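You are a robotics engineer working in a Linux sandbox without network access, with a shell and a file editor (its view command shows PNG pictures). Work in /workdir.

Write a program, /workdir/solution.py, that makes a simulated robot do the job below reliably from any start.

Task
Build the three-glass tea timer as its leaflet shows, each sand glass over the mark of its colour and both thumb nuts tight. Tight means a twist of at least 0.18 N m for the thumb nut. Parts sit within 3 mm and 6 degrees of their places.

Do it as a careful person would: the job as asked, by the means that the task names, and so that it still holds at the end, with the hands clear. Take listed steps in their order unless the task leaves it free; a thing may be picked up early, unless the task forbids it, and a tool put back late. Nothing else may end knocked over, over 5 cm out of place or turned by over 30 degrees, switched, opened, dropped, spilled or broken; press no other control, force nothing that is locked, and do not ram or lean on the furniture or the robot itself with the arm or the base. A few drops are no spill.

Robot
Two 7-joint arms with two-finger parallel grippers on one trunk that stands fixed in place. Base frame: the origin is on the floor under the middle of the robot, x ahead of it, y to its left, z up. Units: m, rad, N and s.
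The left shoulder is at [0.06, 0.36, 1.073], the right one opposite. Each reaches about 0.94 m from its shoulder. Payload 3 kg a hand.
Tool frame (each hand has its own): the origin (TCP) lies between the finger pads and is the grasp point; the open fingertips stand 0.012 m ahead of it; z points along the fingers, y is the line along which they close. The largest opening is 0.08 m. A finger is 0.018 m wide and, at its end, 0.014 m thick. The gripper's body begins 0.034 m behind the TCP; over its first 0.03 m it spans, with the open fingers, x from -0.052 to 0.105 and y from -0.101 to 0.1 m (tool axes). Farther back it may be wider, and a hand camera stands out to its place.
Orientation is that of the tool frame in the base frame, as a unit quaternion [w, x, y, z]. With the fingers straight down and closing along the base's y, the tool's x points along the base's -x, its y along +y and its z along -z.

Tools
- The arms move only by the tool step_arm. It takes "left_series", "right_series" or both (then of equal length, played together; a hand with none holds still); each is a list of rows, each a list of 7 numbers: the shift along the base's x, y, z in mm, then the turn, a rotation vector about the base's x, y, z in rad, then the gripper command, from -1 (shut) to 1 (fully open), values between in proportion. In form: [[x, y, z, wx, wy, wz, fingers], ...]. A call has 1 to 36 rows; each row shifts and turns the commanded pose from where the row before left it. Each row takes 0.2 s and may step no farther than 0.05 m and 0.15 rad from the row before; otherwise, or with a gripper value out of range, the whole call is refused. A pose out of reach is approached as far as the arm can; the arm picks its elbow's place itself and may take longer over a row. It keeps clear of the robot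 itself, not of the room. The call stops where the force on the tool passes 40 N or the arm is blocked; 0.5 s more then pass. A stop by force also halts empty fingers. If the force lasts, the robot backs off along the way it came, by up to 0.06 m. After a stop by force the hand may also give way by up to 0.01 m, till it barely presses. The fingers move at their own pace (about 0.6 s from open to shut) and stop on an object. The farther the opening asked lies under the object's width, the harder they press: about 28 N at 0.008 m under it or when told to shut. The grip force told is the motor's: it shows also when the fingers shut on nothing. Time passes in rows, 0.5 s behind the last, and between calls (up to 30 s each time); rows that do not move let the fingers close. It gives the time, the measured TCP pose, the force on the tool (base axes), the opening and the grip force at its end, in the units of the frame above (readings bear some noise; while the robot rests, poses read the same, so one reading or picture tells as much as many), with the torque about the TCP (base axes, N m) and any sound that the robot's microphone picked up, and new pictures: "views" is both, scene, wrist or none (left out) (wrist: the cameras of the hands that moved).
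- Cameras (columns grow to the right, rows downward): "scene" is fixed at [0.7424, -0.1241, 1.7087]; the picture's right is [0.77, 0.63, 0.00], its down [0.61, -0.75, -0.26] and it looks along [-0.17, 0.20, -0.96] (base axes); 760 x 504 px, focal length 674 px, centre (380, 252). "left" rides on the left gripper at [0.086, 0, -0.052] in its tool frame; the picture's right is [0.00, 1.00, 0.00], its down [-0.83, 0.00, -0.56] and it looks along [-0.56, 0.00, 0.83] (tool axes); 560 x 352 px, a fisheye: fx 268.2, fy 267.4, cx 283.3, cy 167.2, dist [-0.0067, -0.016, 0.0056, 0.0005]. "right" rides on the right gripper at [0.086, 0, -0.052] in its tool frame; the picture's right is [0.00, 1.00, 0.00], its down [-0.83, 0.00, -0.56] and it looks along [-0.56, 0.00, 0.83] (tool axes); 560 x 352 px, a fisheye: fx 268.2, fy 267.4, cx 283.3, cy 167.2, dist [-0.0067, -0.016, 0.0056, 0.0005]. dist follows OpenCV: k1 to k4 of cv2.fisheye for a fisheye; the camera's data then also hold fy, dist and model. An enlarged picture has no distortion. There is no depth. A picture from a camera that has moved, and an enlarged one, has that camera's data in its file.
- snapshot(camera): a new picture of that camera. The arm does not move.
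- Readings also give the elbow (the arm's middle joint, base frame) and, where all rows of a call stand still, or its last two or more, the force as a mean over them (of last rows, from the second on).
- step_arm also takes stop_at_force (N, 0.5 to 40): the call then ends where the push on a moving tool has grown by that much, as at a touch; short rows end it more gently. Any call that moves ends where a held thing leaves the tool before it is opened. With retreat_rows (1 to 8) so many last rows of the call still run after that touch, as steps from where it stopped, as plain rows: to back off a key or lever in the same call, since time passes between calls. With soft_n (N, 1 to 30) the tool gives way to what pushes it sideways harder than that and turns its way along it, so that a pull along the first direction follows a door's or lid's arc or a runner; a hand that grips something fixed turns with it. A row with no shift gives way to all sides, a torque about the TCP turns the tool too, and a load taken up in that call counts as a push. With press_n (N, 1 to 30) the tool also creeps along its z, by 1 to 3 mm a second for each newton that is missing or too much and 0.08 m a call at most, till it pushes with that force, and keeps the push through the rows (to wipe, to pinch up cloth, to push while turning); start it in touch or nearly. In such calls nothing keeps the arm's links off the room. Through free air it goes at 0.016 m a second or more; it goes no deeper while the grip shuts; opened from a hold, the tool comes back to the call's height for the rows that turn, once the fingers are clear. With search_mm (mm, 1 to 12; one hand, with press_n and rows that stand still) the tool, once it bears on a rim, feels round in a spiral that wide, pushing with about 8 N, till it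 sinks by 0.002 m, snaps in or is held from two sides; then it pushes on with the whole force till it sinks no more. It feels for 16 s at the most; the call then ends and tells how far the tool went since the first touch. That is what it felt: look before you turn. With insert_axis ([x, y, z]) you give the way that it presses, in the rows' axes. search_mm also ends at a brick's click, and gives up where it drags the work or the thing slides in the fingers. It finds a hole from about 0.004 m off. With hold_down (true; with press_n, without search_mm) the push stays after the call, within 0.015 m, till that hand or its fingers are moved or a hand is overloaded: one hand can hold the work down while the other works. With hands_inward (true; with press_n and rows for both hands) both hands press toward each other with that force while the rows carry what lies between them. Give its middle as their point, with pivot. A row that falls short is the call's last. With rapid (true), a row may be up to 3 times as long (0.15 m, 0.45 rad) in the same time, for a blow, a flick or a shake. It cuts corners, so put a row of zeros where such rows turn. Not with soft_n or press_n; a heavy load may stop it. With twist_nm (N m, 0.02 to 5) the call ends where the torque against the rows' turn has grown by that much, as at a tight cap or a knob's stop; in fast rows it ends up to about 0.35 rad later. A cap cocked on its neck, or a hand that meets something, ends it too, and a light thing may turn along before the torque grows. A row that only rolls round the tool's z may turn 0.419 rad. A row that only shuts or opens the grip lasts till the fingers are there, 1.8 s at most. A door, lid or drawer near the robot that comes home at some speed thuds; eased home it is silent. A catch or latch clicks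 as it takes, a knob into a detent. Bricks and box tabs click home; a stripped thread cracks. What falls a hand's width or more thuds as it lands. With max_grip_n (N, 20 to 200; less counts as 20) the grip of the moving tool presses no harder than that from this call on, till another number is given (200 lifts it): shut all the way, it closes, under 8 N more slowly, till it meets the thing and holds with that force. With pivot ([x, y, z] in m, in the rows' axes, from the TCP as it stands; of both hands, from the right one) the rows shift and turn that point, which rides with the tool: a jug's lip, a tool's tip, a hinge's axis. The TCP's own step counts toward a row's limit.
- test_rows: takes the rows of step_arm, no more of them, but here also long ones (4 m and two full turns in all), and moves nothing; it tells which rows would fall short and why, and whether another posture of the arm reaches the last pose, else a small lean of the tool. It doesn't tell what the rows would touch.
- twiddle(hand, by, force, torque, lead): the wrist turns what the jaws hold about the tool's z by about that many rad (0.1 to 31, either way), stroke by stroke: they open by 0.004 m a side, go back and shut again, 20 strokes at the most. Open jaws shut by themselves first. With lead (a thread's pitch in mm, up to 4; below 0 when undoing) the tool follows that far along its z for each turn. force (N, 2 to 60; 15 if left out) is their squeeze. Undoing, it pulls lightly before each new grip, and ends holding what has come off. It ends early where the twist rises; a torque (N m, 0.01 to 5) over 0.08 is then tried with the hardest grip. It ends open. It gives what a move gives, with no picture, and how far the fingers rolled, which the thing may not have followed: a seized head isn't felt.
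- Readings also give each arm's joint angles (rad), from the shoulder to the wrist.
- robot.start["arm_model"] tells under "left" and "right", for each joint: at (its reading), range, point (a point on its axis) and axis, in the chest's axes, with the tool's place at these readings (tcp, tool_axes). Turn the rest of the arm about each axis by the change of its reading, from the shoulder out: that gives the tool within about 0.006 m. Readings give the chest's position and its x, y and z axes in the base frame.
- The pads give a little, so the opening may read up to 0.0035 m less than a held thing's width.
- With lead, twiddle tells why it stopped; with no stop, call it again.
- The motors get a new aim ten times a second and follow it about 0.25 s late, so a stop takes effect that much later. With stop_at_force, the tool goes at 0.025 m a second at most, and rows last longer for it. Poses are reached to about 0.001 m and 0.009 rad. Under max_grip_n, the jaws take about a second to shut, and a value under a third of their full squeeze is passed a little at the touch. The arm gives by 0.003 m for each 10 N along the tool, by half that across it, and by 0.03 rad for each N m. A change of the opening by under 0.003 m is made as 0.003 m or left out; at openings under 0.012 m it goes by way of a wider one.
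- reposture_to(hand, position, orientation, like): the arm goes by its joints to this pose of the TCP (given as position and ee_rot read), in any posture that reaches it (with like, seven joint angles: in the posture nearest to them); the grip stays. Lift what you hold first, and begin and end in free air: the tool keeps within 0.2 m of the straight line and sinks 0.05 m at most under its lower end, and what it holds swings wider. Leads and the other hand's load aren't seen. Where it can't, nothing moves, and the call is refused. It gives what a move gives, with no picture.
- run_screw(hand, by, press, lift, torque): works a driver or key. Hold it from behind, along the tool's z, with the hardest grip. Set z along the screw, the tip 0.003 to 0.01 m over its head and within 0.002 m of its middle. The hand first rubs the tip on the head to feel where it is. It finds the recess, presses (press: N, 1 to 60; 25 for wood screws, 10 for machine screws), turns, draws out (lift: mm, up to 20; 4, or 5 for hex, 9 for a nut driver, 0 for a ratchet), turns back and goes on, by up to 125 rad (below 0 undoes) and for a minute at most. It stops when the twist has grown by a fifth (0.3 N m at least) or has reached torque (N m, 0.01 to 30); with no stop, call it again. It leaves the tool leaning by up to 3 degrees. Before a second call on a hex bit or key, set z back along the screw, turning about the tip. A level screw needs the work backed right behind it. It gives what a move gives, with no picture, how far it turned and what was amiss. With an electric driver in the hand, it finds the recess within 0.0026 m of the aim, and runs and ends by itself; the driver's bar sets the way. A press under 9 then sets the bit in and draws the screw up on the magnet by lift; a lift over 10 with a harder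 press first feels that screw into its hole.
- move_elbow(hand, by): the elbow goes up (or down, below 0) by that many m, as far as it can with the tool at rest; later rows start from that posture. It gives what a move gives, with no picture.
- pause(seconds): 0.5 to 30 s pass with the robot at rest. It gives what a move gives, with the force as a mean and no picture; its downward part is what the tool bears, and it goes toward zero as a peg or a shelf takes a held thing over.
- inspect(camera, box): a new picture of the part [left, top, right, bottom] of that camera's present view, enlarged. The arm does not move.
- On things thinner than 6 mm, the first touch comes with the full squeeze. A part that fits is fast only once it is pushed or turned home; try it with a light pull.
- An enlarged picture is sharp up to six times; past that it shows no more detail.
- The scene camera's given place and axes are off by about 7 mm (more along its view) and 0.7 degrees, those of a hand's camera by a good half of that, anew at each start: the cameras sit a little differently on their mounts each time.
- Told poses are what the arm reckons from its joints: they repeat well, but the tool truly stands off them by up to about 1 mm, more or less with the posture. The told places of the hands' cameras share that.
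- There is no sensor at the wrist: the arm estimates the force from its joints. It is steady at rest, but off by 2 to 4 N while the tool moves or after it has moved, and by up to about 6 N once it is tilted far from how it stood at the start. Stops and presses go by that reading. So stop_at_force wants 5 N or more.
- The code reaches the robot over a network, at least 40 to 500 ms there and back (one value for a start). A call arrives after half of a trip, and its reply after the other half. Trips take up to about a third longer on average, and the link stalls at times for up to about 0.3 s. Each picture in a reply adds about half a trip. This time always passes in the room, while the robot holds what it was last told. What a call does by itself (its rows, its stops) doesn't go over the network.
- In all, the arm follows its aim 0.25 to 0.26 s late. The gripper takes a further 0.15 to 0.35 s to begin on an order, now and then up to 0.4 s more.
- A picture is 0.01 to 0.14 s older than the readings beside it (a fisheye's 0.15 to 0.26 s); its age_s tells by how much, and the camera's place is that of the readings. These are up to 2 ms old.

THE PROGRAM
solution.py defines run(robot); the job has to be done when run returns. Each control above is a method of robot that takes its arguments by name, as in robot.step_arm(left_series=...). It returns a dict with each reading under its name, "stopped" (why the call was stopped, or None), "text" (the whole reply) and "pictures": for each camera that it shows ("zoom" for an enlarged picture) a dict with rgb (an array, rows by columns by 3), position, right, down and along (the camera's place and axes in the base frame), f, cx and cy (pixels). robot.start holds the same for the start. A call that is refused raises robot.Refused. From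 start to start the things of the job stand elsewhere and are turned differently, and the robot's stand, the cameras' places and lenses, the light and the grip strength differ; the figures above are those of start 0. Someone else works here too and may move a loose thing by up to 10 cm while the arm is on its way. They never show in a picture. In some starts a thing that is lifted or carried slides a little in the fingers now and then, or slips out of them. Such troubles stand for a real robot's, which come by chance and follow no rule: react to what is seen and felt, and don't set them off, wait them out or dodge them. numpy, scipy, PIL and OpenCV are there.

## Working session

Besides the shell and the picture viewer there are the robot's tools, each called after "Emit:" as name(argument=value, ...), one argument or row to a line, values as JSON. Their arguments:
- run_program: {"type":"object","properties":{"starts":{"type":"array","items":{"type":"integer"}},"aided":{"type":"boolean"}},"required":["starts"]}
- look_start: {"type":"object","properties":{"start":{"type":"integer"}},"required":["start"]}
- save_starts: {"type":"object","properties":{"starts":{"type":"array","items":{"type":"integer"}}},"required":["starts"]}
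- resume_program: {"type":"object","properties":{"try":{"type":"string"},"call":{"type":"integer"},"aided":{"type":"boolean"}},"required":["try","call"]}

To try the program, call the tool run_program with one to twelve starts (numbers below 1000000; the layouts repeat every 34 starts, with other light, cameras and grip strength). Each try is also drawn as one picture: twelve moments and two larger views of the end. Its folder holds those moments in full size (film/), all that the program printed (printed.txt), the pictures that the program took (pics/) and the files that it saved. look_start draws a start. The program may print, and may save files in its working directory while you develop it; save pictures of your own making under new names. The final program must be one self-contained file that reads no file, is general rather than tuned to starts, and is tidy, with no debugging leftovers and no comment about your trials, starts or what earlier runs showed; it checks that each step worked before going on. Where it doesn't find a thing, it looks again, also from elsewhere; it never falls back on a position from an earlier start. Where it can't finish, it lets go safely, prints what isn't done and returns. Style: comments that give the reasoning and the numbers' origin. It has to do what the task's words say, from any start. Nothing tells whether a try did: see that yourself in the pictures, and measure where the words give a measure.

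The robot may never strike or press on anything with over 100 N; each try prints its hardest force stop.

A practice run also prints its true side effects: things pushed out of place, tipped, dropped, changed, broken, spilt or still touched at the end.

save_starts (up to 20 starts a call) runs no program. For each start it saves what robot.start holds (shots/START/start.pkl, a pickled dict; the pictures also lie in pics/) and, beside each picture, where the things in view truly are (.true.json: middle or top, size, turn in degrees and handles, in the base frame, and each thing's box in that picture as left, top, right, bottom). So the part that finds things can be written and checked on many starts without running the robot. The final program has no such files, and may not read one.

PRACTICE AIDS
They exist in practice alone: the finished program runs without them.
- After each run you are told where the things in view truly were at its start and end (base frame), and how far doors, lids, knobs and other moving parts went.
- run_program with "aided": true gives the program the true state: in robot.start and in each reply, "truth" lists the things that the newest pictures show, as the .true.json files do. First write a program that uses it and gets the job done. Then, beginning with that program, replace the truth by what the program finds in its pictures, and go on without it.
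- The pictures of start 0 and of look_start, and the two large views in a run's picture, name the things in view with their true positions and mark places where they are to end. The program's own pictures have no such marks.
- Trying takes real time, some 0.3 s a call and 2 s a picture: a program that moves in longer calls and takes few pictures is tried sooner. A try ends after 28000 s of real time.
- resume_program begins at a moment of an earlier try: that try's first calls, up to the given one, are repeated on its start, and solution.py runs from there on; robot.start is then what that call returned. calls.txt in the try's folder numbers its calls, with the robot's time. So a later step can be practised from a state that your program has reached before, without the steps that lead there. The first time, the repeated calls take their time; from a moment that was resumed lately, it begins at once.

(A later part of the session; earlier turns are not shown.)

```bash
cd /workdir; cat dev/f_find.py
```

```text
# ---------------------------------------------------------------------------- the survey
# Shares of a part's outline that whole pictures bear out: 0.4 and more for the part, 0.3 at most for anything else.
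FOUND, SURELY_FOUND = 0.32, 0.45
PERHAPS = 0.2               # enough to go and look closely
SEEN = 0.45                 # in a close picture: 0.6 and more where the part is there
CLUTTER_HEIGHT = 0.125      # other things count as being as tall as the syrup bottles
# How a part may come to rest after a fall: the height of its lowest point over the table, and its
# lean. The holders and the base are 12 to 18 mm high, which one height and a free fit cover.
FALLS = {"pillar": [(0, 90), (0.014, 90), (0, 65), (0.014, 0)],
         "glass": [(0, 90), (0.014, 90), (0, 65), (0, 115), (0.014, 0)],
         "bar": [(0, 8), (0.014, 0), (0, 45), (BAR_TOP, 0)],
         "nut": [(0, 90), (0.014, 0), (BAR_TOP, 0)]}
FREE = (3, 3, 5, 8, 8, 5)   # how far such a guess may be off


def grid_at(z, grid=GRID):
    return np.dstack([grid, np.full(grid.shape[:2], z)])


def blur(image, cells):
    return cv2.GaussianBlur(image.astype(np.float32), (0, 0), cells)


def table_colour(views):
    """The table is the large warm, bright area under the hands."""
    colours = np.vstack([view.rgb[::3, ::3].reshape(-1, 3) for view in views])
    red, green, blue = (colours + 6).T
    warm = (green > 1.15 * blue) & (red > 1.1 * green) & (green > np.median(green))
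    return np.median(colours[warm], axis=0)


def table_height(views):
    """The level at which the table's rim and what lies on it fall together in all views."""
    levels, agreement = np.arange(0.55, 0.95, 0.008), []
    for z in levels:
        points, details = grid_at(z, GRID[::2, ::2]), []
        for view in views:
            wood, seen = view.at(points, "table")
            details.append((blur(wood, 1) - blur(wood, 3)) * seen)
        agreement.append((np.sum(details, axis=0) ** 2 - np.sum(np.square(details), axis=0)).sum())
    return levels[np.argmax(agreement)]


def disc(radius):
    return cv2.getStructuringElement(cv2.MORPH_ELLIPSE, (2 * int(radius / CELL) + 1,) * 2)


def cells_around(radius):
    steps = CELL * np.arange(-int(radius / CELL) - 1, int(radius / CELL) + 2)
    return np.stack(np.meshgrid(steps, steps, indexing="ij"), axis=-1)


def mean_over(image, mask):
    return cv2.filter2D(image, -1, (mask / mask.sum()).astype(np.float32))


def placed(parts, x, y, yaw):
    """Parts that are given about the origin, turned and moved to a place on the table."""
    return moved(parts, np.r_[x, y, 0, 0, 0, np.radians(yaw)], np.zeros(3), np.eye(3))


def likelier(*finds):
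    """Of pairs of parts and their share, the one with the greatest share."""
    return max(finds, key=lambda find: find[1])


class Survey:
    """Finds things in whole pictures from several places. Level slices through the room are
    filled with what the pictures show there; only at a thing's true height do they agree."""

    def __init__(self, views, table):
        self.views, self.table, self.slices = views, table, {}
        wood = cv2.morphologyEx((self.slice("table", table) > 0.4).astype(np.uint8), cv2.MORPH_OPEN, disc(0.009))
        _, labels, stats, _ = cv2.connectedComponentsWithStats(wood)
        bare = np.pad(labels == 1 + np.argmax(stats[1:, cv2.CC_STAT_AREA]), 30).astype(np.uint8)
        # Gaps of up to 16 cm in the bare wood are things on the table, not its rim.
        self.on_table = cv2.morphologyEx(bare, cv2.MORPH_CLOSE, disc(0.08))[30:-30, 30:-30]

    def slice(self, stuff, z):
        key = stuff, round(z, 3)
        if key not in self.slices:
            like, seen = np.array([view.at(grid_at(z), stuff) for view in self.views]).transpose(1, 0, 2, 3)
            # The mean of roots counts a picture that dissents for more than one that agrees.
            self.slices[key] = np.float32((np.sqrt(like) * seen).sum(axis=0) / np.maximum(seen.sum(axis=0), 1.5)) ** 2
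        return self.slices[key]

    def match(self, parts):
        """For each grid cell: how well the parts' slices are filled there, and not round them."""
        around = cells_around(max(np.abs(part.corners()[:, :2]).max() for part in parts) + 0.012)
        if parts[0].kind == "leaflet":      # only its foot is at one height: paper behind it, wood before it
            along, back, _ = np.moveaxis(grid_at(0, around) @ parts[0].R, -1, 0)
            strip = (np.abs(along) < LEAFLET[0] / 2) & (np.abs(back) < 0.025)
            return (mean_over(self.slice("paper", self.table), strip & (back > 0))
                    * mean_over(self.slice("table", self.table), strip & (back < 0)))
        scores = []
        for part in parts:
            for solid in part.solids:
                if solid.stuff in ("walnut", "brass", *COLOURS) and solid.size > 0.012:
                    heights = part.p[2] + solid.corners @ part.R[2]
                    for z in np.arange(heights.max() - 0.004, heights.min(), -0.03):
                        outside = solid.outside((grid_at(z, around) - part.p) @ part.R)
                        layer = self.slice(solid.stuff, z)
                        scores.append(mean_over(layer, outside < 0.001) - mean_over(layer, np.abs(outside - 0.007) < 0.004))
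        return np.mean(scores, axis=0)

    def find(self, model, yaws, known, judges=None, spread=(3, 3, 0, 0, 0, 3), decoys=()):
        """The place where the model (parts about the origin, at their true heights) fits best,
        apart from the known parts, and the share of its outline that is borne out there."""
        scores = np.array([self.match(placed(model, 0, 0, yaw)) for yaw in yaws])
        best, found = np.where(cv2.dilate(self.on_table, disc(0.04)), scores.max(axis=0), -1), [(None, 0.0)]
        for other in known:
            if other.kind == model[0].kind == "leaflet":
                best[np.linalg.norm(GRID - other.p[:2], axis=2) < 0.25] = -1
        for _ in range(12):
            cell = np.unravel_index(np.argmax(best), best.shape)
            best[np.linalg.norm(GRID - GRID[cell], axis=2) < 0.022] = -1
            parts = placed(model, *GRID[cell], yaws[np.argmax(scores[:, cell[0], cell[1]])])
            if len(found) <= 5 and not any(parts[0].runs_into(other) for other in known):
                parts, share = fit(judges or self.views, parts, spread, known)
                doubts = sum(decoy.name == parts[0].name and flat_distance(decoy.middle, parts[0].middle) < 0.025 for decoy in decoys)
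                found.append((parts, share * 0.6 ** doubts))
        return likelier(*found)

    def find_base(self, bench, **options):
        """The base with what is on it, or None. Its two ends look alike: it is taken to have turned least."""
        model = [part.seen_from(bench.base.p - up(self.table), bench.base.R) for part in bench.timer]
        timer, share = self.find(model, bench.base.yaw + np.arange(-90, 90, 6), (), **options)
        return timer[0] if share > FOUND else None

    def share_in(self, bench, seat):
        others = [part for part in bench.timer if np.linalg.norm(part.p - bench.on(seat).p) > 0.001]
        return fit(self.views, [bench.on(seat)], (1.5, 1.5, 1, 1, 1, 1), others)[1]

    def check_seats(self, bench):
        """The bench without the parts that have left their seats. None can leave from under the bar or a nut."""
        for seat in bench.filled[::-1]:
            on_top = seat.kind == bench.filled[-1].kind
            if on_top and seat.kind in ("glass", "bar") and self.share_in(bench, seat) < FOUND:
                bench = bench.emptied(seat)
        return bench

    def find_standing(self, seat, known, decoys):
        """The likeliest part for the seat that stands on its holder or on the table, and its share."""
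        best = None, 0.0
        for lift in sorted({HOLDER_LIFT[seat.kind], 0.0}, reverse=True):
            if best[1] < SURELY_FOUND:
                model = [Part(seat.kind, up(self.table + lift), colour=seat.colour)]
                best = likelier(best, self.find(model, np.arange(0, 180, 6) if seat.kind == "bar" else (0,), known, decoys=decoys))
        return best

    def find_anyhow(self, seat, known, bench):
        """The same, but it may also have fallen, even into its seat."""
        best = self.find_standing(seat, known, bench.decoys)
        if seat.kind != "nut":
            best = likelier(best, ([bench.on(seat)], self.share_in(bench, seat)))
        for floor, lean in FALLS[seat.kind]:
            if best[1] < SURELY_FOUND:
                part = Part(seat.kind, np.zeros(3), colour=seat.colour).resting(self.table + floor, lean)
                yaws = np.arange(0, 360, 12) if lean or seat.kind == "bar" else (0,)
                parts, share = self.find([part], yaws, known, spread=FREE, decoys=bench.decoys)
                # A free fit flatters, so the rarer ways to rest have to be plainly better.
                best = likelier(best, (parts, share if (floor, lean) == (0, 90) else 0.75 * share))
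        return best

    def find_loose(self, bench, seats, known):
        """Parts for the seats, the plainest kinds first, and all that stand before any that have fallen.
        A part is sure only where it stood before: from afar, a nut looks the same either way up."""
        loose, missing = [], []
        for seat in sorted(seats, key=lambda seat: ("bar", "glass", "pillar", "nut").index(seat.kind)):
            parts, share = self.find_standing(seat, [*known, *loose], bench.decoys)
            stayed = share > FOUND and (not bench.loose and not bench.filled or any(
                old.name == seat.name and old.sure and old.lean < 1 and np.linalg.norm(old.p - parts[0].p) < 0.006 for old in bench.loose))
            if stayed or share > SURELY_FOUND:
                loose.append(replace(parts[0], sure=stayed))
            else:
                missing.append(seat)
        for seat in missing:
            parts, share = self.find_anyhow(seat, [*known, *loose], bench)
            if share > PERHAPS:
                loose.append(replace(parts[0], sure=False))
        return loose

    def clutter(self, known):
        """Points over the cells where something else stands: far more pictures show it than bare wood."""
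        standing = self.on_table > 0
        for height in (0.008, 0.025):
            points, votes = grid_at(self.table + height), 0
            for view in self.views:
                verdict = np.where(view.likeness("table") > 0.4, -1.5, 1).astype(np.float32)
                for part in known:
                    for solid in part.solids:
                        hull = cv2.convexHull(view.pixels(part.p + solid.surface @ part.R.T).round().astype(np.int32))
                        cv2.polylines(cv2.fillConvexPoly(verdict, hull, 0), [hull], True, 0, 5)
                votes = votes + sample(verdict, view.pixels(points)) * view.at(points, "table")[1]
            standing &= votes > 1.2
        standing = cv2.morphologyEx(standing.astype(np.uint8), cv2.MORPH_OPEN, disc(0.006))[::4, ::4] > 0
        return np.vstack([grid_at(self.table + height, GRID[::4, ::4])[standing] for height in np.linspace(0.02, CLUTTER_HEIGHT, 5)])

    def inventory(self, bench, held):
        """The bench with everything found anew but the base, and the part that is held, if any."""
        bench, leaflets = self.check_seats(bench), []
        while len(leaflets) < 2:
            parts, share = self.find([Part("leaflet", up(self.table))], np.arange(0, 360, 5), [*bench.timer, *leaflets], spread=(15, 15, 0, 0, 0, 3))
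            if share < 0.28:        # wood and paper meet only along its foot, so less of it shows than of a part
                break
            leaflets += parts
        seats = bench.empty_seats()
        if held:
            seats.remove(next(seat for seat in seats if seat.name == held.name))
        loose = self.find_loose(bench, seats, [*bench.timer, *leaflets])
        holders = {part.kind: part for part in (*bench.fixtures, *holders_under(loose, self.table)) if part.kind != "leaflet"}
        bench = replace(bench, on_table=self.on_table, loose=tuple(loose), fixtures=(*leaflets, *holders.values()))
        return replace(bench, clutter=self.clutter(bench.things))


def holders_under(parts, table):
    """The holders hardly show against the table, but a full set of parts tells where theirs is."""
    for kind, count in (("pillar", 2), ("glass", 3), ("bar", 1)):
        group = [part for part in parts if part.kind == kind and abs(part.p[2] - table - HOLDER_LIFT[kind]) < 1e-6]
        if len(group) == count:
            middle = np.mean([part.p for part in group], axis=0)
            outermost = max(group, key=lambda part: flat_distance(part.p, middle))
            holder = Part(f"{kind} holder", np.r_[middle[:2], table], turn_z(outermost.yaw if count == 1 else heading(outermost.p - middle)))
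            if holder.solids[0].outside(np.array([part.seen_from(holder.p, holder.R).p * [1, 2, 0] for part in group])).max() < 1e-6:
                yield holder


def how_it_rests(views, part, bench):
    """The part as close pictures show it, or None. The survey may have it 15 mm off and any way
    round, so a first round finds its place and a second which way it lies."""
    others = [*bench.timer, *bench.loose]
    for shift, least in ((9, PERHAPS), (3, SEEN)):
        floor = max(part.bottom, bench.table)
        guesses = [part, part.settled(bench.table), part.resting(floor, 0, part.yaw)]
        if part.kind != "bar":
            guesses += [part.turned_over(), part.resting(floor, 180), *(part.resting(floor, 90, yaw) for yaw in range(0, 360, 45))]
        fits = [fit(views, [guess], (shift, shift, shift, 10, 10, 12), others) for guess in guesses]
        found = [parts[0] for parts, share in fits if share > least and parts[0].bottom > bench.table - 0.003]
        if not found:
            return None
        part = max(found, key=lambda part: evidence(views, part, others))
    if abs(wrap(part.lean, 90)) < 5:        # square to the table, for all that the pictures can tell
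        part = part.settled(bench.table if part.bottom < bench.table + 0.002 else part.bottom)
    return replace(part, sure=True)


def marks_seen(view, base, side):
    """The colours of the marks on that long side of the base, in the order of the pockets, or nothing.
    That side may lie in shadow, so the three are only compared with each other."""
    patch = np.array([(x, side * BASE_SIZE[1] / 2, BASE_SIZE[2] / 2 + z) for x in np.linspace(-0.011, 0.011, 23) for z in (-0.002, 0, 0.002)])
    points = base.p + (patch + np.outer((-1, 0, 1), [POCKET_X, 0, 0])[:, None]) @ base.R.T
    red, green, blue = np.log(np.median(sample(view.rgb, view.pixels(points)), axis=1) + 1).T
    greenness, blueness = green - red, blue - (red + green) / 2
    order = np.argsort(-greenness)      # green, yellow, red
    if np.diff(greenness[order]).max() > -0.12 or np.argmin(blueness) != order[1]:
        return ()
    return tuple(COLOURS[k] for k in np.argsort(order))
```

```bash
cd /workdir; cat dev/g_plan.py
```

```text
# ---------------------------------------------------------------------------- planning
# Costs count risk: next to nothing for a roomy, upright grasp, about 2 at the limit of reach or room.
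TILTS = (0, -12, 12, -20, 20, -28, 28, -33, -38, -44, -50)      # at the table's level the hand's body allows no more
TILT_RANGE = (-80, 50)
SET_DOWN_COST = {"nut": 1.5, "bar": 2.5, "glass": 4.0, "pillar": 5.0, "base": 2.5}      # slim things may topple
HOPELESS = 1000.0
STROKE = 270.0      # of the wrist's 300 degrees
NUT_TIPS = 20       # a nut that is let go at this slant tips onto its nearer side; it would from 26 degrees


def tilt_cost(tilt):
    """Leaning forward brings the camera down toward the table; leaning back lifts it."""
    return 0.15 * (tilt != 0) + abs(tilt) / 100 + max(tilt - 20, 0) / 30 + max(-tilt - 60, 0) / 30


def upright_tilt(load):
    """The hand's tilt at which its load stands upright."""
    return np.degrees(np.arctan2(-load.R[0, 2], -load.R[2, 2]))


def pose_for(load, part, yaw):
    """The hand's pose, of about that yaw, which puts its load where the part is."""
    ahead, _, rise = part.R[:, 2] @ turn_z(yaw)
    pose = Pose(part.p, yaw, round(wrap(upright_tilt(load) - np.degrees(np.arctan2(ahead, rise))), 6))
    if part.kind in ("bar", "base"):
        pose = replace(pose, yaw=yaw + wrap(part.yaw - heading(pose.R @ load.R[:, 0]), 180))
    return pose.shifted(-pose.R @ load.p)


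def poses_for(arm, load, part):
    """All such poses that the wrist can take, the least roll first. The fingers close across the
    bar, along the base, across a round part that lies, and any way on one that stands."""
    if part.kind in ("bar", "base"):
        yaws = arm.yaws_for(part.p, part.yaw + 90 * (part.kind == "base"), 180)
    elif part.lies:
        yaws = arm.yaws_for(part.p, heading(part.R[:, 2]), 180)
    else:
        yaws = arm.yaws_for(part.p, part.yaw, 15)
    poses = [pose_for(load, part, yaw) for yaw in yaws]
    return [pose for pose in poses if TILT_RANGE[0] <= pose.tilt <= TILT_RANGE[1]]


def held_at(part, hold, upright):
    """The part in the axes of a hand that has its TCP at the hold, and the part upright at that tilt."""
    pose = Pose(np.array(hold, float), 90 * (part.kind == "base"), upright)
    return replace(part, p=np.zeros(3), R=np.eye(3)).seen_from(pose.p, pose.R)


def off_the_floor(load, part, tilt, table):
    """The load, taken so much higher that the fingertips stay off what the part rests on."""
    vertical, near = Pose(part.p, 0, tilt).R[2], load.surface()
    underside = -(near[np.linalg.norm(near, axis=1) < 0.035] @ vertical).min()
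    over_table = part.p[2] - load.p @ vertical - table
    lack = finger_reach(tilt) - min(underside - HANDLING[part.kind].tip, over_table - 0.0015)
    return replace(load, p=load.p - max(lack, 0) * vertical)


def grips(part, target, table):
    """The ways to hold a part that let it be put down as the target: cost, the part as it is taken, and the load.
    The hand tilts about its closing line by as much as the part has to be righted."""
    holds = HANDLING[part.kind].holds
    sides = [part, part.turned_over()] if part.kind == "pillar" and part.lean > 15 else [part]      # its ends are alike
    for taken, hold, tilt in itertools.product(sides, holds if part.lies or part.kind in ("bar", "base") else holds[:1], TILTS):
        for upright in {round(wrap(tilt + sign * taken.lean), 1) for sign in (1, -1)}:
            end = round(min(wrap(upright - target.lean), wrap(upright + target.lean), key=abs), 1)
            if TILT_RANGE[0] <= end <= TILT_RANGE[1]:
                load = off_the_floor(off_the_floor(held_at(taken, hold, upright), taken, tilt, table), target, end, table)
                yield tilt_cost(tilt) + tilt_cost(end) + 25 * np.linalg.norm(np.subtract(hold, holds[0])) * (part.kind != "base"), taken, load


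def stroke_start(arm, p):
    """The yaw from which the wrist has a whole stroke before it, clockwise."""
    return arm.own_yaw(p) + np.mean(arm.roll_range) + STROKE / 2


@dataclass(frozen=True)
class Move:
    """One part carried by one hand, to a seat or to a free place on the table."""
    cost: float = HOPELESS
    arm: Arm = None
    part: Part = None
    load: Part = None
    pick: Pose = None
    target: Part = None
    place: Pose = None
    seat: Seat = None

    def done_on(self, bench):
        return bench.without(self.part).plus(self.target.settled(bench.table), self.seat)


def cost_of(moves):
    return sum(move.cost for move in moves)


class Planner:
    def __init__(self, arms):
        self.arms = arms
        self.active = None      # the arm that is over the table
        self.snags = []         # arms and poses that didn't work out

    def pose_cost(self, bench, arm, pose, opening, rise, enough=HOPELESS):
        """The cost of working at the pose and going straight up from it."""
        ends = pose, pose.shifted(up(rise))
        stretches = [arm.stretch(end) for end in ends]
        if min(stretches) < LEAST_STRETCH or max(stretches) > FULL_STRETCH:
            return HOPELESS
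        cost = 2 * ramp(max(stretches), EASY_STRETCH, FULL_STRETCH) ** 2 + abs(pose.yaw - arm.own_yaw(pose.p)) / 1500
        cost += 3 * sum(other is arm and flat_distance(snag.p, pose.p) < 0.02 and abs(wrap(snag.yaw - pose.yaw, 180)) < 35
                        for other, snag in self.snags)
        if cost >= enough or not all(arm.wrist_fits(end) and arm.elbow_fits(end) for end in ends):
            return HOPELESS
        gap = min(arm.clearance(pose, opening, bench.balls), arm.lowest_point(pose) - bench.table - 0.003)
        return cost + 4 * ramp(-gap, -0.007, 0) ** 2 + 0.15 * ramp(-gap, -0.03, -0.007) if gap > 0 else HOPELESS

    def best_pose(self, bench, arm, load, part, rise, enough):
        """The cheapest pose that has the load where the part is, and its cost; the bench is without the part."""
        best = HOPELESS, None
        for pose in poses_for(arm, load, part):
            if abs(pose.yaw - arm.own_yaw(pose.p)) / 1500 >= min(best[0], enough):
                break
            cost = self.pose_cost(bench, arm, pose, HANDLING[part.kind].opening, rise, min(best[0], enough))
            if cost < best[0] and pose.p[2] - finger_reach(pose.tilt) > bench.table + 0.001:
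                best = cost, pose
        return best

    def screwing(self, bench, arm, nut):
        """Cost and first pose of whole strokes on the nut. The arm has to press too, so not at full
        stretch, and the harder a hand grips, the tighter it gets the nut."""
        first = Pose(nut.p + HANDLING["nut"].holds[0], stroke_start(arm, nut.p))
        if arm.stretch(first) > 0.70:
            return HOPELESS, None
        others = bench.without(bench.base)
        cost = max(self.pose_cost(others, arm, replace(first, yaw=first.yaw - angle), HANDLING["nut"].opening, 0.03)
                   for angle in np.linspace(0, STROKE, 10))
        return cost + 3 * ramp(-arm.strength, -22, -14), first

    def carry(self, bench, part, targets, seat=None):
        """The cheapest way to take the part to one of the targets, which all lean alike."""
        best, rest, how = Move(), bench.without(part), HANDLING[part.kind]
        holder = next((arm for arm in self.arms if arm.load and part not in bench.things), None)
        if holder:
            ways = [(0.0, holder, part, holder.load)]
        else:
            ways = [(cost + 0.2 * (arm is not self.active), arm, taken, load)
                    for cost, taken, load in grips(part, targets[0], bench.table) for arm in self.arms]
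        for cost, arm, taken, load in sorted(ways, key=lambda way: way[0]):
            # From a steeper hand, the camera has the seat behind the fingers; a nut is screwed on straight.
            if cost >= best.cost or (seat and abs(upright_tilt(load)) > (3 if seat.kind == "nut" else 45)):
                continue
            pick_cost, pick = (0.0, None) if holder else self.best_pose(rest, arm, load, taken, lift_of(part), best.cost - cost)
            if cost + pick_cost >= best.cost or (pick and arm.clearance(pick, how.opening, as_balls(taken.surface())) < 0.004):
                continue
            for target in targets:
                if seat and seat.kind == "nut":
                    place_cost, place = self.screwing(rest, arm, target)
                else:
                    rise = bench.table + HOVER - target.p[2] if seat else how.look
                    place_cost, place = self.best_pose(rest, arm, load, target, rise, best.cost - cost - pick_cost)
                if cost + pick_cost + place_cost < best.cost:
                    best = Move(cost + pick_cost + place_cost, arm, part, load, pick, target, place, seat)
        return best

    def places(self, bench, part, count, lean=0):
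        """Free places for the part on the table: roomy, within easy reach of both arms, not far off."""
        rest, grid, options = bench.without(part), grid_at(bench.table, GRID[::4, ::4]), []
        long = part.kind in ("base", "bar")
        half_width = 0.05 if lean == 90 and part.kind != "nut" else np.abs(part.solids[0].corners[:, 1]).max()
        for yaw in range(0, 180, 30) if long else (0,):
            points = grid[:, :, None] + np.outer((-ROD_X, 0, ROD_X) if long else (0,), turn_z(yaw)[:, 0])
            gap = rest.room_at(points).min(axis=2) - half_width
            far = np.max([np.linalg.norm((points - arm.shoulder)[..., :2], axis=3) for arm in self.arms], axis=(0, 3))
            score = np.minimum(gap, 0.06) - 0.4 * np.maximum(far - 0.74, 0) - 0.03 * np.linalg.norm((grid - part.p)[..., :2], axis=2)
            options += [(score[cell], yaw, grid[cell]) for cell in zip(*np.nonzero(gap > 0.015))]
        chosen = []
        for _, yaw, p in sorted(options, key=lambda option: -option[0]):
            if len(chosen) < count and all(flat_distance(p, other.p) + 0.001 * abs(wrap(yaw - other.yaw, 180)) > 0.05 for other in chosen):
                chosen.append(Part(part.kind, p, turn_z(yaw), part.colour))
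        return [place.resting(bench.table, lean, yaw) for place in chosen for yaw in range(0, 360, 30)] if lean else chosen

    def route(self, bench, part, seat, may_shift=True):
        """The moves that get the part into the seat. On the way it may be set down and grasped afresh:
        a quarter turn nearer to upright each time, or, once, just as it is in a better place."""
        best, extra = [self.carry(bench, part, [bench.on(seat)], seat)], SET_DOWN_COST[part.kind]
        lean = 90 * round(part.lean / 90)
        if part.kind == "nut":      # half a turn is too much for the hand
            righter = [lean - 90 + NUT_TIPS] if lean else []
        else:
            righter = [0] if lean else []
        for new_lean in righter + [lean] * may_shift:
            if cost_of(best) < (HOPELESS if new_lean == lean > 0 else extra + 1):
                break
            places = self.places(bench, part, 8 if part.lean > 15 else 3, new_lean)
            for _ in range(3):
                first = self.carry(bench, part, places) if places else Move()
                if first.cost + extra >= min(cost_of(best), HOPELESS) or (lean and cost_of(best) < HOPELESS):
                    break
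                after = first.done_on(bench)
                best = min(best, [replace(first, cost=first.cost + extra), *self.route(after, after.loose[-1], seat, False)], key=cost_of)
                places = [place for place in places if flat_distance(place.middle, first.target.middle) > 0.01]
        return best

    def step(self, bench, held=None):
        """The cheapest moves that fill the next seats, starting with the held part if there is one."""
        seats, best = bench.next_seats(), [Move(3 * HOPELESS)]
        if held:
            seats = [seat for seat in bench.empty_seats() if seat.name == held.name]
        for part, seat in itertools.product([held] if held else bench.loose, seats):
            if part.name == seat.name:
                moves = self.route(bench, part, seat)
                if len(seats) > 1 and cost_of(moves) < min(cost_of(best), HOPELESS):
                    moves += self.step(bench.without(part).plus(part, seat))
                best = min(best, moves, key=lambda moves: cost_of(moves) + HOPELESS * (moves[0].arm is None))
        return best

    def job_cost(self, bench, enough=HOPELESS):
        cost = 0.0
        while bench.empty_seats() and cost < enough:
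            moves = self.step(bench)
            cost += cost_of(moves)
            for move in moves if cost < enough else ():
                bench = move.done_on(bench)
        return cost

    def base_move(self, bench):
        """The move of the base that makes the rest of the job easiest, or None if it best stays."""
        best, least = None, self.job_cost(bench) - SET_DOWN_COST["base"]
        for place in self.places(bench, bench.base, 10):
            if least < 3:       # hardly any job costs less
                break
            move = self.carry(bench, bench.base, [place])
            cost = move.cost + self.job_cost(move.done_on(bench), least - move.cost) if move.cost < least else HOPELESS
            if cost < min(least, HOPELESS / 2):
                best, least = move, cost
        return best

    def side_view(self, bench, side):
        """The arm and pose that look most squarely at one long side of the base, or None."""
        normal, face = side * bench.base.R[:, 1], bench.base.point(0, side * BASE_SIZE[1] / 2, BASE_SIZE[2] / 2)
        best, least = None, HOPELESS
        for arm, back, height, tilt in itertools.product(self.arms, (0.1, 0.06, 0.02), (0.16, 0.2, 0.25), (0, -30)):
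            for yaw in arm.yaws_for(face, heading(-normal), 45):
                pose = Pose(face + back * normal + up(height), yaw, tilt)
                ray = unit(face - pose.p - pose.R @ CAMERA_AT)
                ahead = CAMERA_AXES @ (ray @ pose.R)
                if ahead[2] > 0.85 and -0.45 < ahead[1] < 0.2:      # in the picture, and short of the fingers
                    cost = 4 * (1 + ray @ normal) + abs(tilt) / 100 + 0.5 * (arm is not self.active)
                    cost += self.pose_cost(bench, arm, pose, 0.04, 0.0, least - cost)
                    if cost < least:
                        best, least = (arm, pose), cost
        return best

    def round_views(self, bench, part):
        """The arm and poses from which its camera sees the part closely from three sides, or None."""
        best, least = None, HOPELESS
        for arm, height in itertools.product(self.arms, (0.09, 0.13, 0.18, 0.24, 0.3)):
            poses = [arm.within_reach(Pose(part.middle + up(height), arm.own_yaw(part.middle) + arm.side * roll)) for roll in (70, -20, -110)]
            cost = 10 * height + 0.3 * (arm is not self.active) + max(
                self.pose_cost(bench, arm, pose, 0.0, 0.0) + 30 * flat_distance(pose.p, part.middle) for pose in poses)
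            if cost < least:
                best, least = (arm, poses), cost
        return best

    def way(self, bench, arm, goal):
        """Up, across and down, no higher than it takes for hand and load to clear everything by 2 cm."""
        things = cKDTree(bench.balls[:, :3])
        opening = max(arm["width"], 0.04 * (arm.fingers + 1))

        def clear(pose):
            load = pose.p + arm.load.surface()[::3] @ pose.R.T if arm.load else pose.p[None]
            return (arm.clearance(pose, opening, bench.balls) > 0.02 and things.query(load)[0].min() > 0.02
                    and min(load[:, 2].min(), arm.lowest_point(pose)) > bench.table + 0.02)

        for z in goal.p[2] + np.arange(0, 0.4, 0.015):
            start = arm.aim.at_height(max(z, arm.aim.p[2]))
            across = [arm.within_reach(pose) for pose in (start, *start.steps_to(goal.at_height(z), 0.03, 7.5))]
            if all(clear(pose) for pose in across):
                break
        return [*across, goal]
```

```bash
cd /workdir; sed -n 1,290p dev/h_job.py
```

```text
# ---------------------------------------------------------------------------- the job
# Where the survey is taken from: x, tilt, and y for each hand. It is moved a little each time it is repeated.
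STATIONS = [(0.42, -15, {"left": 0.28, "right": -0.08}), (0.57, -10, {"left": 0.14, "right": -0.24}),
            (0.70, 0, {"left": 0.26, "right": -0.08})]
STATION_SHIFTS = [(0, 0, 0, 0), (0.04, -0.05, 0.01, 25), (-0.04, 0.04, 0.03, -25), (0.02, 0.08, 0.05, 0)]     # x, y, z, yaw
SURVEY_Z = 1.1      # 0.1 over the leaflet's top
READY, PARK = (0.56, 0.22, 1.15), (0.33, 0.38, 1.2)     # for the left hand; mirrored for the right
# Where to try a part that has missed its seat: mm along and across the camera's view, which is less sure along it.
PROBES = [(0, 0), (0, 0), (1.5, 0), (-1.5, 0), (0, 1.5), (0, -1.5), (3, 0), (-3, 0)]
# The rod stands 8 mm proud of the bar, and the mouth of the nut takes up 2 of them.
NUT_TRAVEL = 0.006
# A hand that is sent on past a touch presses with about this much.
STIFFNESS = 1850.0      # N/m
# Nothing but its friction on the table holds the timer against a nut's twist. By the wrist's mean
# reading, it turns along at this much for each N of press, of which its own weight gives 2.
SLIP_TWIST, OWN_PRESS = 0.0125, 2.0     # N m per N, and N
# So these presses (N) give twists of 0.31 down to 0.22 N m. A weak hand slips on the nut under
# the harder ones, and tightens it as far as it can; the lighter ones then show how far that is.
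PRESSES = (23, 23, 19, 16, 16)


class Job:
    def __init__(self, robot):
        self.arms = [Arm(robot, "left"), Arm(robot, "right")]
        self.planner = Planner(self.arms)
        self.bench = None
        self.calibrated = False
        self.surveys = 0
        self.site_checked = False
        self.turned = {}        # for each nut's seat: how far the nut has been screwed on,
        self.twists = {}        # and in the end the twist that it has been shown to bear

    # ------------------------------------------------------------------------ getting about
    @property
    def holder(self):
        return next((arm for arm in self.arms if arm.load), None)

    def regroup(self, arm):
        """Straight up, and into the easy posture high over the table."""
        arm.fly(arm.aim.at_height(max(READY[2], arm.aim.p[2])))
        arm.unwind(Pose(np.multiply(READY, [1, arm.side, 1])))

    def use(self, arm):
        """One arm works at a time; the other waits beside the trunk, where there is no room to roll the wrist."""
        for other in self.arms:
            if other is not arm and not other.parked:
                self.regroup(other)
                other.move(Pose(np.multiply(PARK, [1, other.side, 1]), other.aim.yaw))
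                other.parked = True
        if arm and arm.parked:
            arm.move(Pose(np.multiply(READY, [1, arm.side, 1]), arm.aim.yaw))
            arm.parked = False
        self.planner.active = arm

    def travel(self, arm, goal):
        """Get the hand there, clear of everything. If its joints have wound up, once more from the easy posture."""
        self.use(arm)
        for last in (False, True):
            stop = arm.move(*self.planner.way(self.bench, arm, goal), step=0.03)
            self.check_hold(arm)
            if not stop and arm.is_at(goal):
                return
            arm.take_measured_as_aim()
            if last or stop not in (None, "out of reach"):
                self.planner.snags.append((arm, goal))
                raise Lost(f"the {arm.name} hand did not get where it should ({stop or 'it fell short'})")
            self.regroup(arm)

    def check_hold(self, arm):
        if arm.load and not arm.holds(HANDLING[arm.load.kind].width):
            name, arm.load = arm.load.name, None
            raise Lost(f"the {name} is not in the fingers")

    def empty_hand(self, arm):
        """Whatever is stuck in the shut fingers, unknown how, is lowered till it rests, and let go."""
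        arm.call("pause", seconds=1.0)
        if arm.fingers == -1 and arm["width"] > 0.004:
            arm.take_measured_as_aim()
            arm.lower(arm.position[2] - self.bench.table - 0.02)
            arm.load = None
            arm.set_opening(arm["width"] + 0.016)

    # ------------------------------------------------------------------------ looking
    def take_stock(self):
        """Find everything anew, and calibrate the cameras if that is still to do."""
        *shift, yaw = STATION_SHIFTS[self.surveys % len(STATION_SHIFTS)]
        self.surveys += 1
        views = []
        if self.planner.active:
            if not self.planner.active.load:
                self.empty_hand(self.planner.active)
            self.regroup(self.planner.active)
        for arm in sorted(self.arms, key=lambda arm: arm is not self.planner.active):
            self.use(arm)
            arm.ask_opening(0.0)        # shut fingers hide least
            for x, tilt, y in STATIONS:
                arm.fly(Pose(np.add((x, y[arm.name], SURVEY_Z), shift), yaw, tilt))
                views.append(look(arm))
            if arm.table_colour is None:
                arm.table_colour, arm.strength = table_colour(views[-len(STATIONS):]), arm["grip_force"]
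        if not self.calibrated:
            self.calibrate_cameras(views, yaw)
        survey = Survey(views, self.bench.table)
        held = self.holder.held if self.holder else None
        if held and held.kind == "base":
            return
        base = survey.find_base(self.bench)
        if base is None:
            raise Lost("the base is not to be seen")
        self.bench = survey.inventory(self.bench.plus(base), held)
        self.site_checked = False

    def calibrate_cameras(self, views, yaw):
        survey = Survey(views, table_height(views))
        self.bench = Bench(survey.table, survey.on_table, Part("base", up(survey.table)))
        # As yet the two cameras disagree by up to 1 cm, so one of them judges.
        base = survey.find_base(self.bench, judges=views[-len(STATIONS):], spread=(6, 6, 6, 0, 0, 3))
        if base is None:
            raise Lost("the base is not to be seen")
        heights = []
        for arm in sorted(self.arms, key=lambda arm: arm is not self.planner.active):
            self.use(arm)
            outward = (base.p - arm.shoulder) * [1, 1, 0]
            spot = base.p - unit(outward) * max(np.linalg.norm(outward) - 0.73, 0)
            arm.fly(Pose(spot + up(0.35), arm.own_yaw(spot)))
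            close = [look(arm, Part("pads", arm.position, arm.orientation).corners())]
            for height, swing in ((0.29, 80), (0.2, 0), (0.2, -80), (0.2, -160)):       # the rods are 0.126 tall
                arm.move(arm.within_reach(Pose(spot + up(height), arm.own_yaw(spot) + arm.side * swing + yaw / 2)))
                close.append(look(arm, base.corners(), 0.02))
            base, share = calibrate(arm, close, base)
            if share < 0.62:        # a true fit gets 0.7 and more, a false one 0.55 at most
                raise Lost(f"the {arm.name} camera could not be calibrated")
            heights.append(base.p[2])
        self.calibrated = True
        self.bench = replace(self.bench, table=np.mean(heights), base=replace(base, p=np.r_[base.p[:2], np.mean(heights)]))

    def around(self, arm, parts):
        """What may hide the parts."""
        return [thing for thing in self.bench.things if thing not in parts] + ([arm.held] if arm.load else [])

    def see_timer(self, arm, view):
        """Measure the timer anew. Gives whether it was there."""
        timer, share = fit([view], self.bench.timer, (2.5, 2.5, 0.5, 0, 0, 1.5), self.around(arm, self.bench.timer))
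        if share > SEEN:
            self.bench = self.bench.plus(timer[0])
        return share > SEEN

    def see_load(self, arm, view):
        """Measure how the part sits in the fingers: as it was grasped, unless it has plainly slid. One that
        was picked up lying may also have swung down about the closing line."""
        frame, held = turn_z(arm.aim.yaw), arm.held
        swings = range(-90, 91, 15) if abs(upright_tilt(arm.load)) > 45 else (0,)
        guesses = [moved([held], np.r_[0, 0, 0, 0, np.radians(swing), 0], arm.position, frame) for swing in swings]
        firm = fit([view], [held], (0.7, 0.3, 1.5, 0.5, 0.7, 0.5), pivot=arm.position, frame=frame)
        slid = likelier(*(fit([view], guess, (3, 0.5, 7, 1, 7, 1), pivot=arm.position, frame=frame) for guess in guesses))
        [part], share = slid if slid[1] > firm[1] + 0.1 else firm
        if share > SEEN:
            arm.load = part.seen_from(arm.position, arm.orientation)

    def follow_timer(self, arm):
        """Look for the timer round where it was, with whatever the hand holds."""
        views, was = [], self.bench.base.p
        for dx, dy in ((-0.1, 0.08), (0.0, 0.0), (-0.1, -0.08)):
            self.travel(arm, arm.within_reach(replace(arm.aim, p=was + [dx, dy, 0.33])))
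            views.append(look(arm))
        base = Survey(views, self.bench.table).find_base(self.bench)
        if base is None:
            raise Lost("the base is not where it was")
        self.bench = self.bench.plus(base)

    def read_marks(self):
        sights = {side: self.planner.side_view(self.bench, side) for side in (-1, 1)}
        for side in sorted(filter(sights.get, sights), key=lambda side: sights[side][0] is not self.planner.active):
            arm, pose = sights[side]
            self.travel(arm, pose)
            view = look(arm, self.bench.base.corners())
            marks = marks_seen(view, self.bench.base, side) if self.see_timer(arm, view) else ()
            if marks:
                self.bench = replace(self.bench, marks=marks)
                return
            self.planner.snags.append((arm, pose))
        raise Lost("the colour marks could not be read")

    def examine(self, part):
        """Look closely at a part that has been moved or has fallen."""
        sight, views = self.planner.round_views(self.bench, part), []
        for pose in sight[1] if sight else ():
            self.use(sight[0])
            sight[0].ask_opening(0.0)
            self.travel(sight[0], pose)
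            views.append(look(sight[0], part.corners(), 0.03))
        self.bench = self.bench.without(part)
        found = how_it_rests(views, part, self.bench) if views else None
        if found is None:
            self.bench = replace(self.bench, decoys=(*self.bench.decoys, part))
            raise Lost(f"what looked like the {part.name} is none")
        seats = [seat for seat in self.bench.next_seats() if seat.kind != "nut" and found.lean < 5
                 and np.linalg.norm(self.bench.on(seat).p - found.p) < 0.004]
        self.bench = self.bench.plus(found, *seats[:1])

    # ------------------------------------------------------------------------ moving parts
    def pick(self, move):
        arm, part, how = move.arm, move.part, HANDLING[move.part.kind]
        self.use(arm)
        arm.ask_opening(how.opening)
        self.travel(arm, move.pick.shifted(up(how.look)))
        view = look(arm, part.corners(), 0.02)
        parts = self.bench.timer if part.kind == "base" else [part]
        turn = 3 if part.kind in ("bar", "base") else 8 * part.lies
        [found, *_], share = fit([view], parts, (4, 4, 0.5, 0, 0, turn), self.around(arm, parts))
        if share < SEEN:
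            raise Lost(f"the {part.name} is not where it was")
        turn = found.R @ part.R.T
        grasp = replace(move.pick, p=found.p + turn @ (move.pick.p - part.p), yaw=move.pick.yaw + heading(turn[:, 0]))
        arm.move(grasp.shifted(up(how.look)))
        missing = arm.lower(how.look)
        if missing > 0.003:
            self.planner.snags.append((arm, grasp))
            arm.move(grasp.shifted(up(how.look)), step=0.01)
            raise Lost(f"the fingers met something on their way down to the {part.name}")
        load = found.seen_from(grasp.p, grasp.R) if part.kind == "base" else move.load
        arm.settle(grasp.shifted(up(missing)))
        arm.set_opening(0.0)
        if not arm.holds(how.width):
            self.planner.snags.append((arm, grasp))
            self.let_go(arm, how)
            raise Lost(f"the {part.name} was not caught")
        arm.load = replace(load, p=load.p - up(missing) @ grasp.R)
        self.bench = self.bench.without(part)
        arm.move(arm.aim.shifted(up(lift_of(part))), step=0.008)
        self.check_hold(arm)

    def let_go(self, arm, how):
        arm.load = None
        arm.set_opening(how.opening)
        arm.move(arm.aim.shifted(up(how.look)), step=0.01)

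    def put_down(self, move):
        arm, target, yaw = move.arm, move.target, move.place.yaw
        self.travel(arm, pose_for(arm.load, target, yaw).shifted(up(0.03)))
        for _ in range(3 if target.kind in ("pillar", "glass") else 0):     # these stay standing only if let go upright
            self.see_load(arm, look(arm, arm.held.corners()))
            planned = arm.aim.tilt
            arm.move(pose_for(arm.load, target, yaw).shifted(up(0.03)), turn=5)
            if abs(arm.aim.tilt - planned) < 5:
                break
        arm.lower(0.034)
        self.check_hold(arm)
        if target.kind == "base":       # which end is which matters for the seats
            target = replace(target, R=turn_z(arm.held.yaw))
        self.bench = self.bench.plus(target.settled(self.bench.table))
        self.let_go(arm, HANDLING[target.kind])

    def line_up(self, move):
        """Measure the timer and the held part from over its seat. Gives whether the timer was there."""
        arm = move.arm
        hover = pose_for(arm.load, self.bench.on(move.seat, HOVER), move.place.yaw)
        if move.seat.kind == "bar":     # it would hide the timer, so it is held off to one side
            sides = [hover.shifted(up(0.03) + turn_z(hover.yaw) @ [0, y, 0]) for y in (-0.1, 0.1, -0.07, 0.07)]
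            hover = min(sides, key=lambda pose: round(self.planner.pose_cost(self.bench, arm, pose, BAR_SIZE[1], 0.0)))
        self.travel(arm, hover)
        view = look(arm, np.vstack([self.bench.base.corners(), arm.held.corners()]))
        self.check_hold(arm)
        self.see_load(arm, view)
        return self.see_timer(arm, view)

    def fit_in(self, move):
        arm, seat, how = move.arm, move.seat, HANDLING[move.seat.kind]
        for probe in PROBES:
            if not self.line_up(move):
                return self.follow_timer(arm)
            offset = turn_z(move.place.yaw) @ [*probe, 0] / 1000
            hover, ready = (pose_for(arm.load, self.bench.on(seat, height), move.place.yaw).shifted(offset)
                            for height in (HOVER, how.entry + 0.004))
            arm.move(hover.at_height(arm.aim.p[2]), hover, step=0.02)
            seated = arm.lower(hover.p[2] - ready.p[2]) < 0.001
            self.check_hold(arm)
            if seated:
                arm.settle(ready, arm.load.p)
                if seat.kind == "nut" and self.start_nut(arm, seat):
                    return None
                if seat.kind != "nut" and self.push_home(arm, how):
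                    return self.leave_seated(arm, seat)
            self.check_hold(arm)
            arm.move(arm.aim.at_height(hover.p[2]), step=0.01)
        self.planner.snags.append((arm, move.place))
        return None
```

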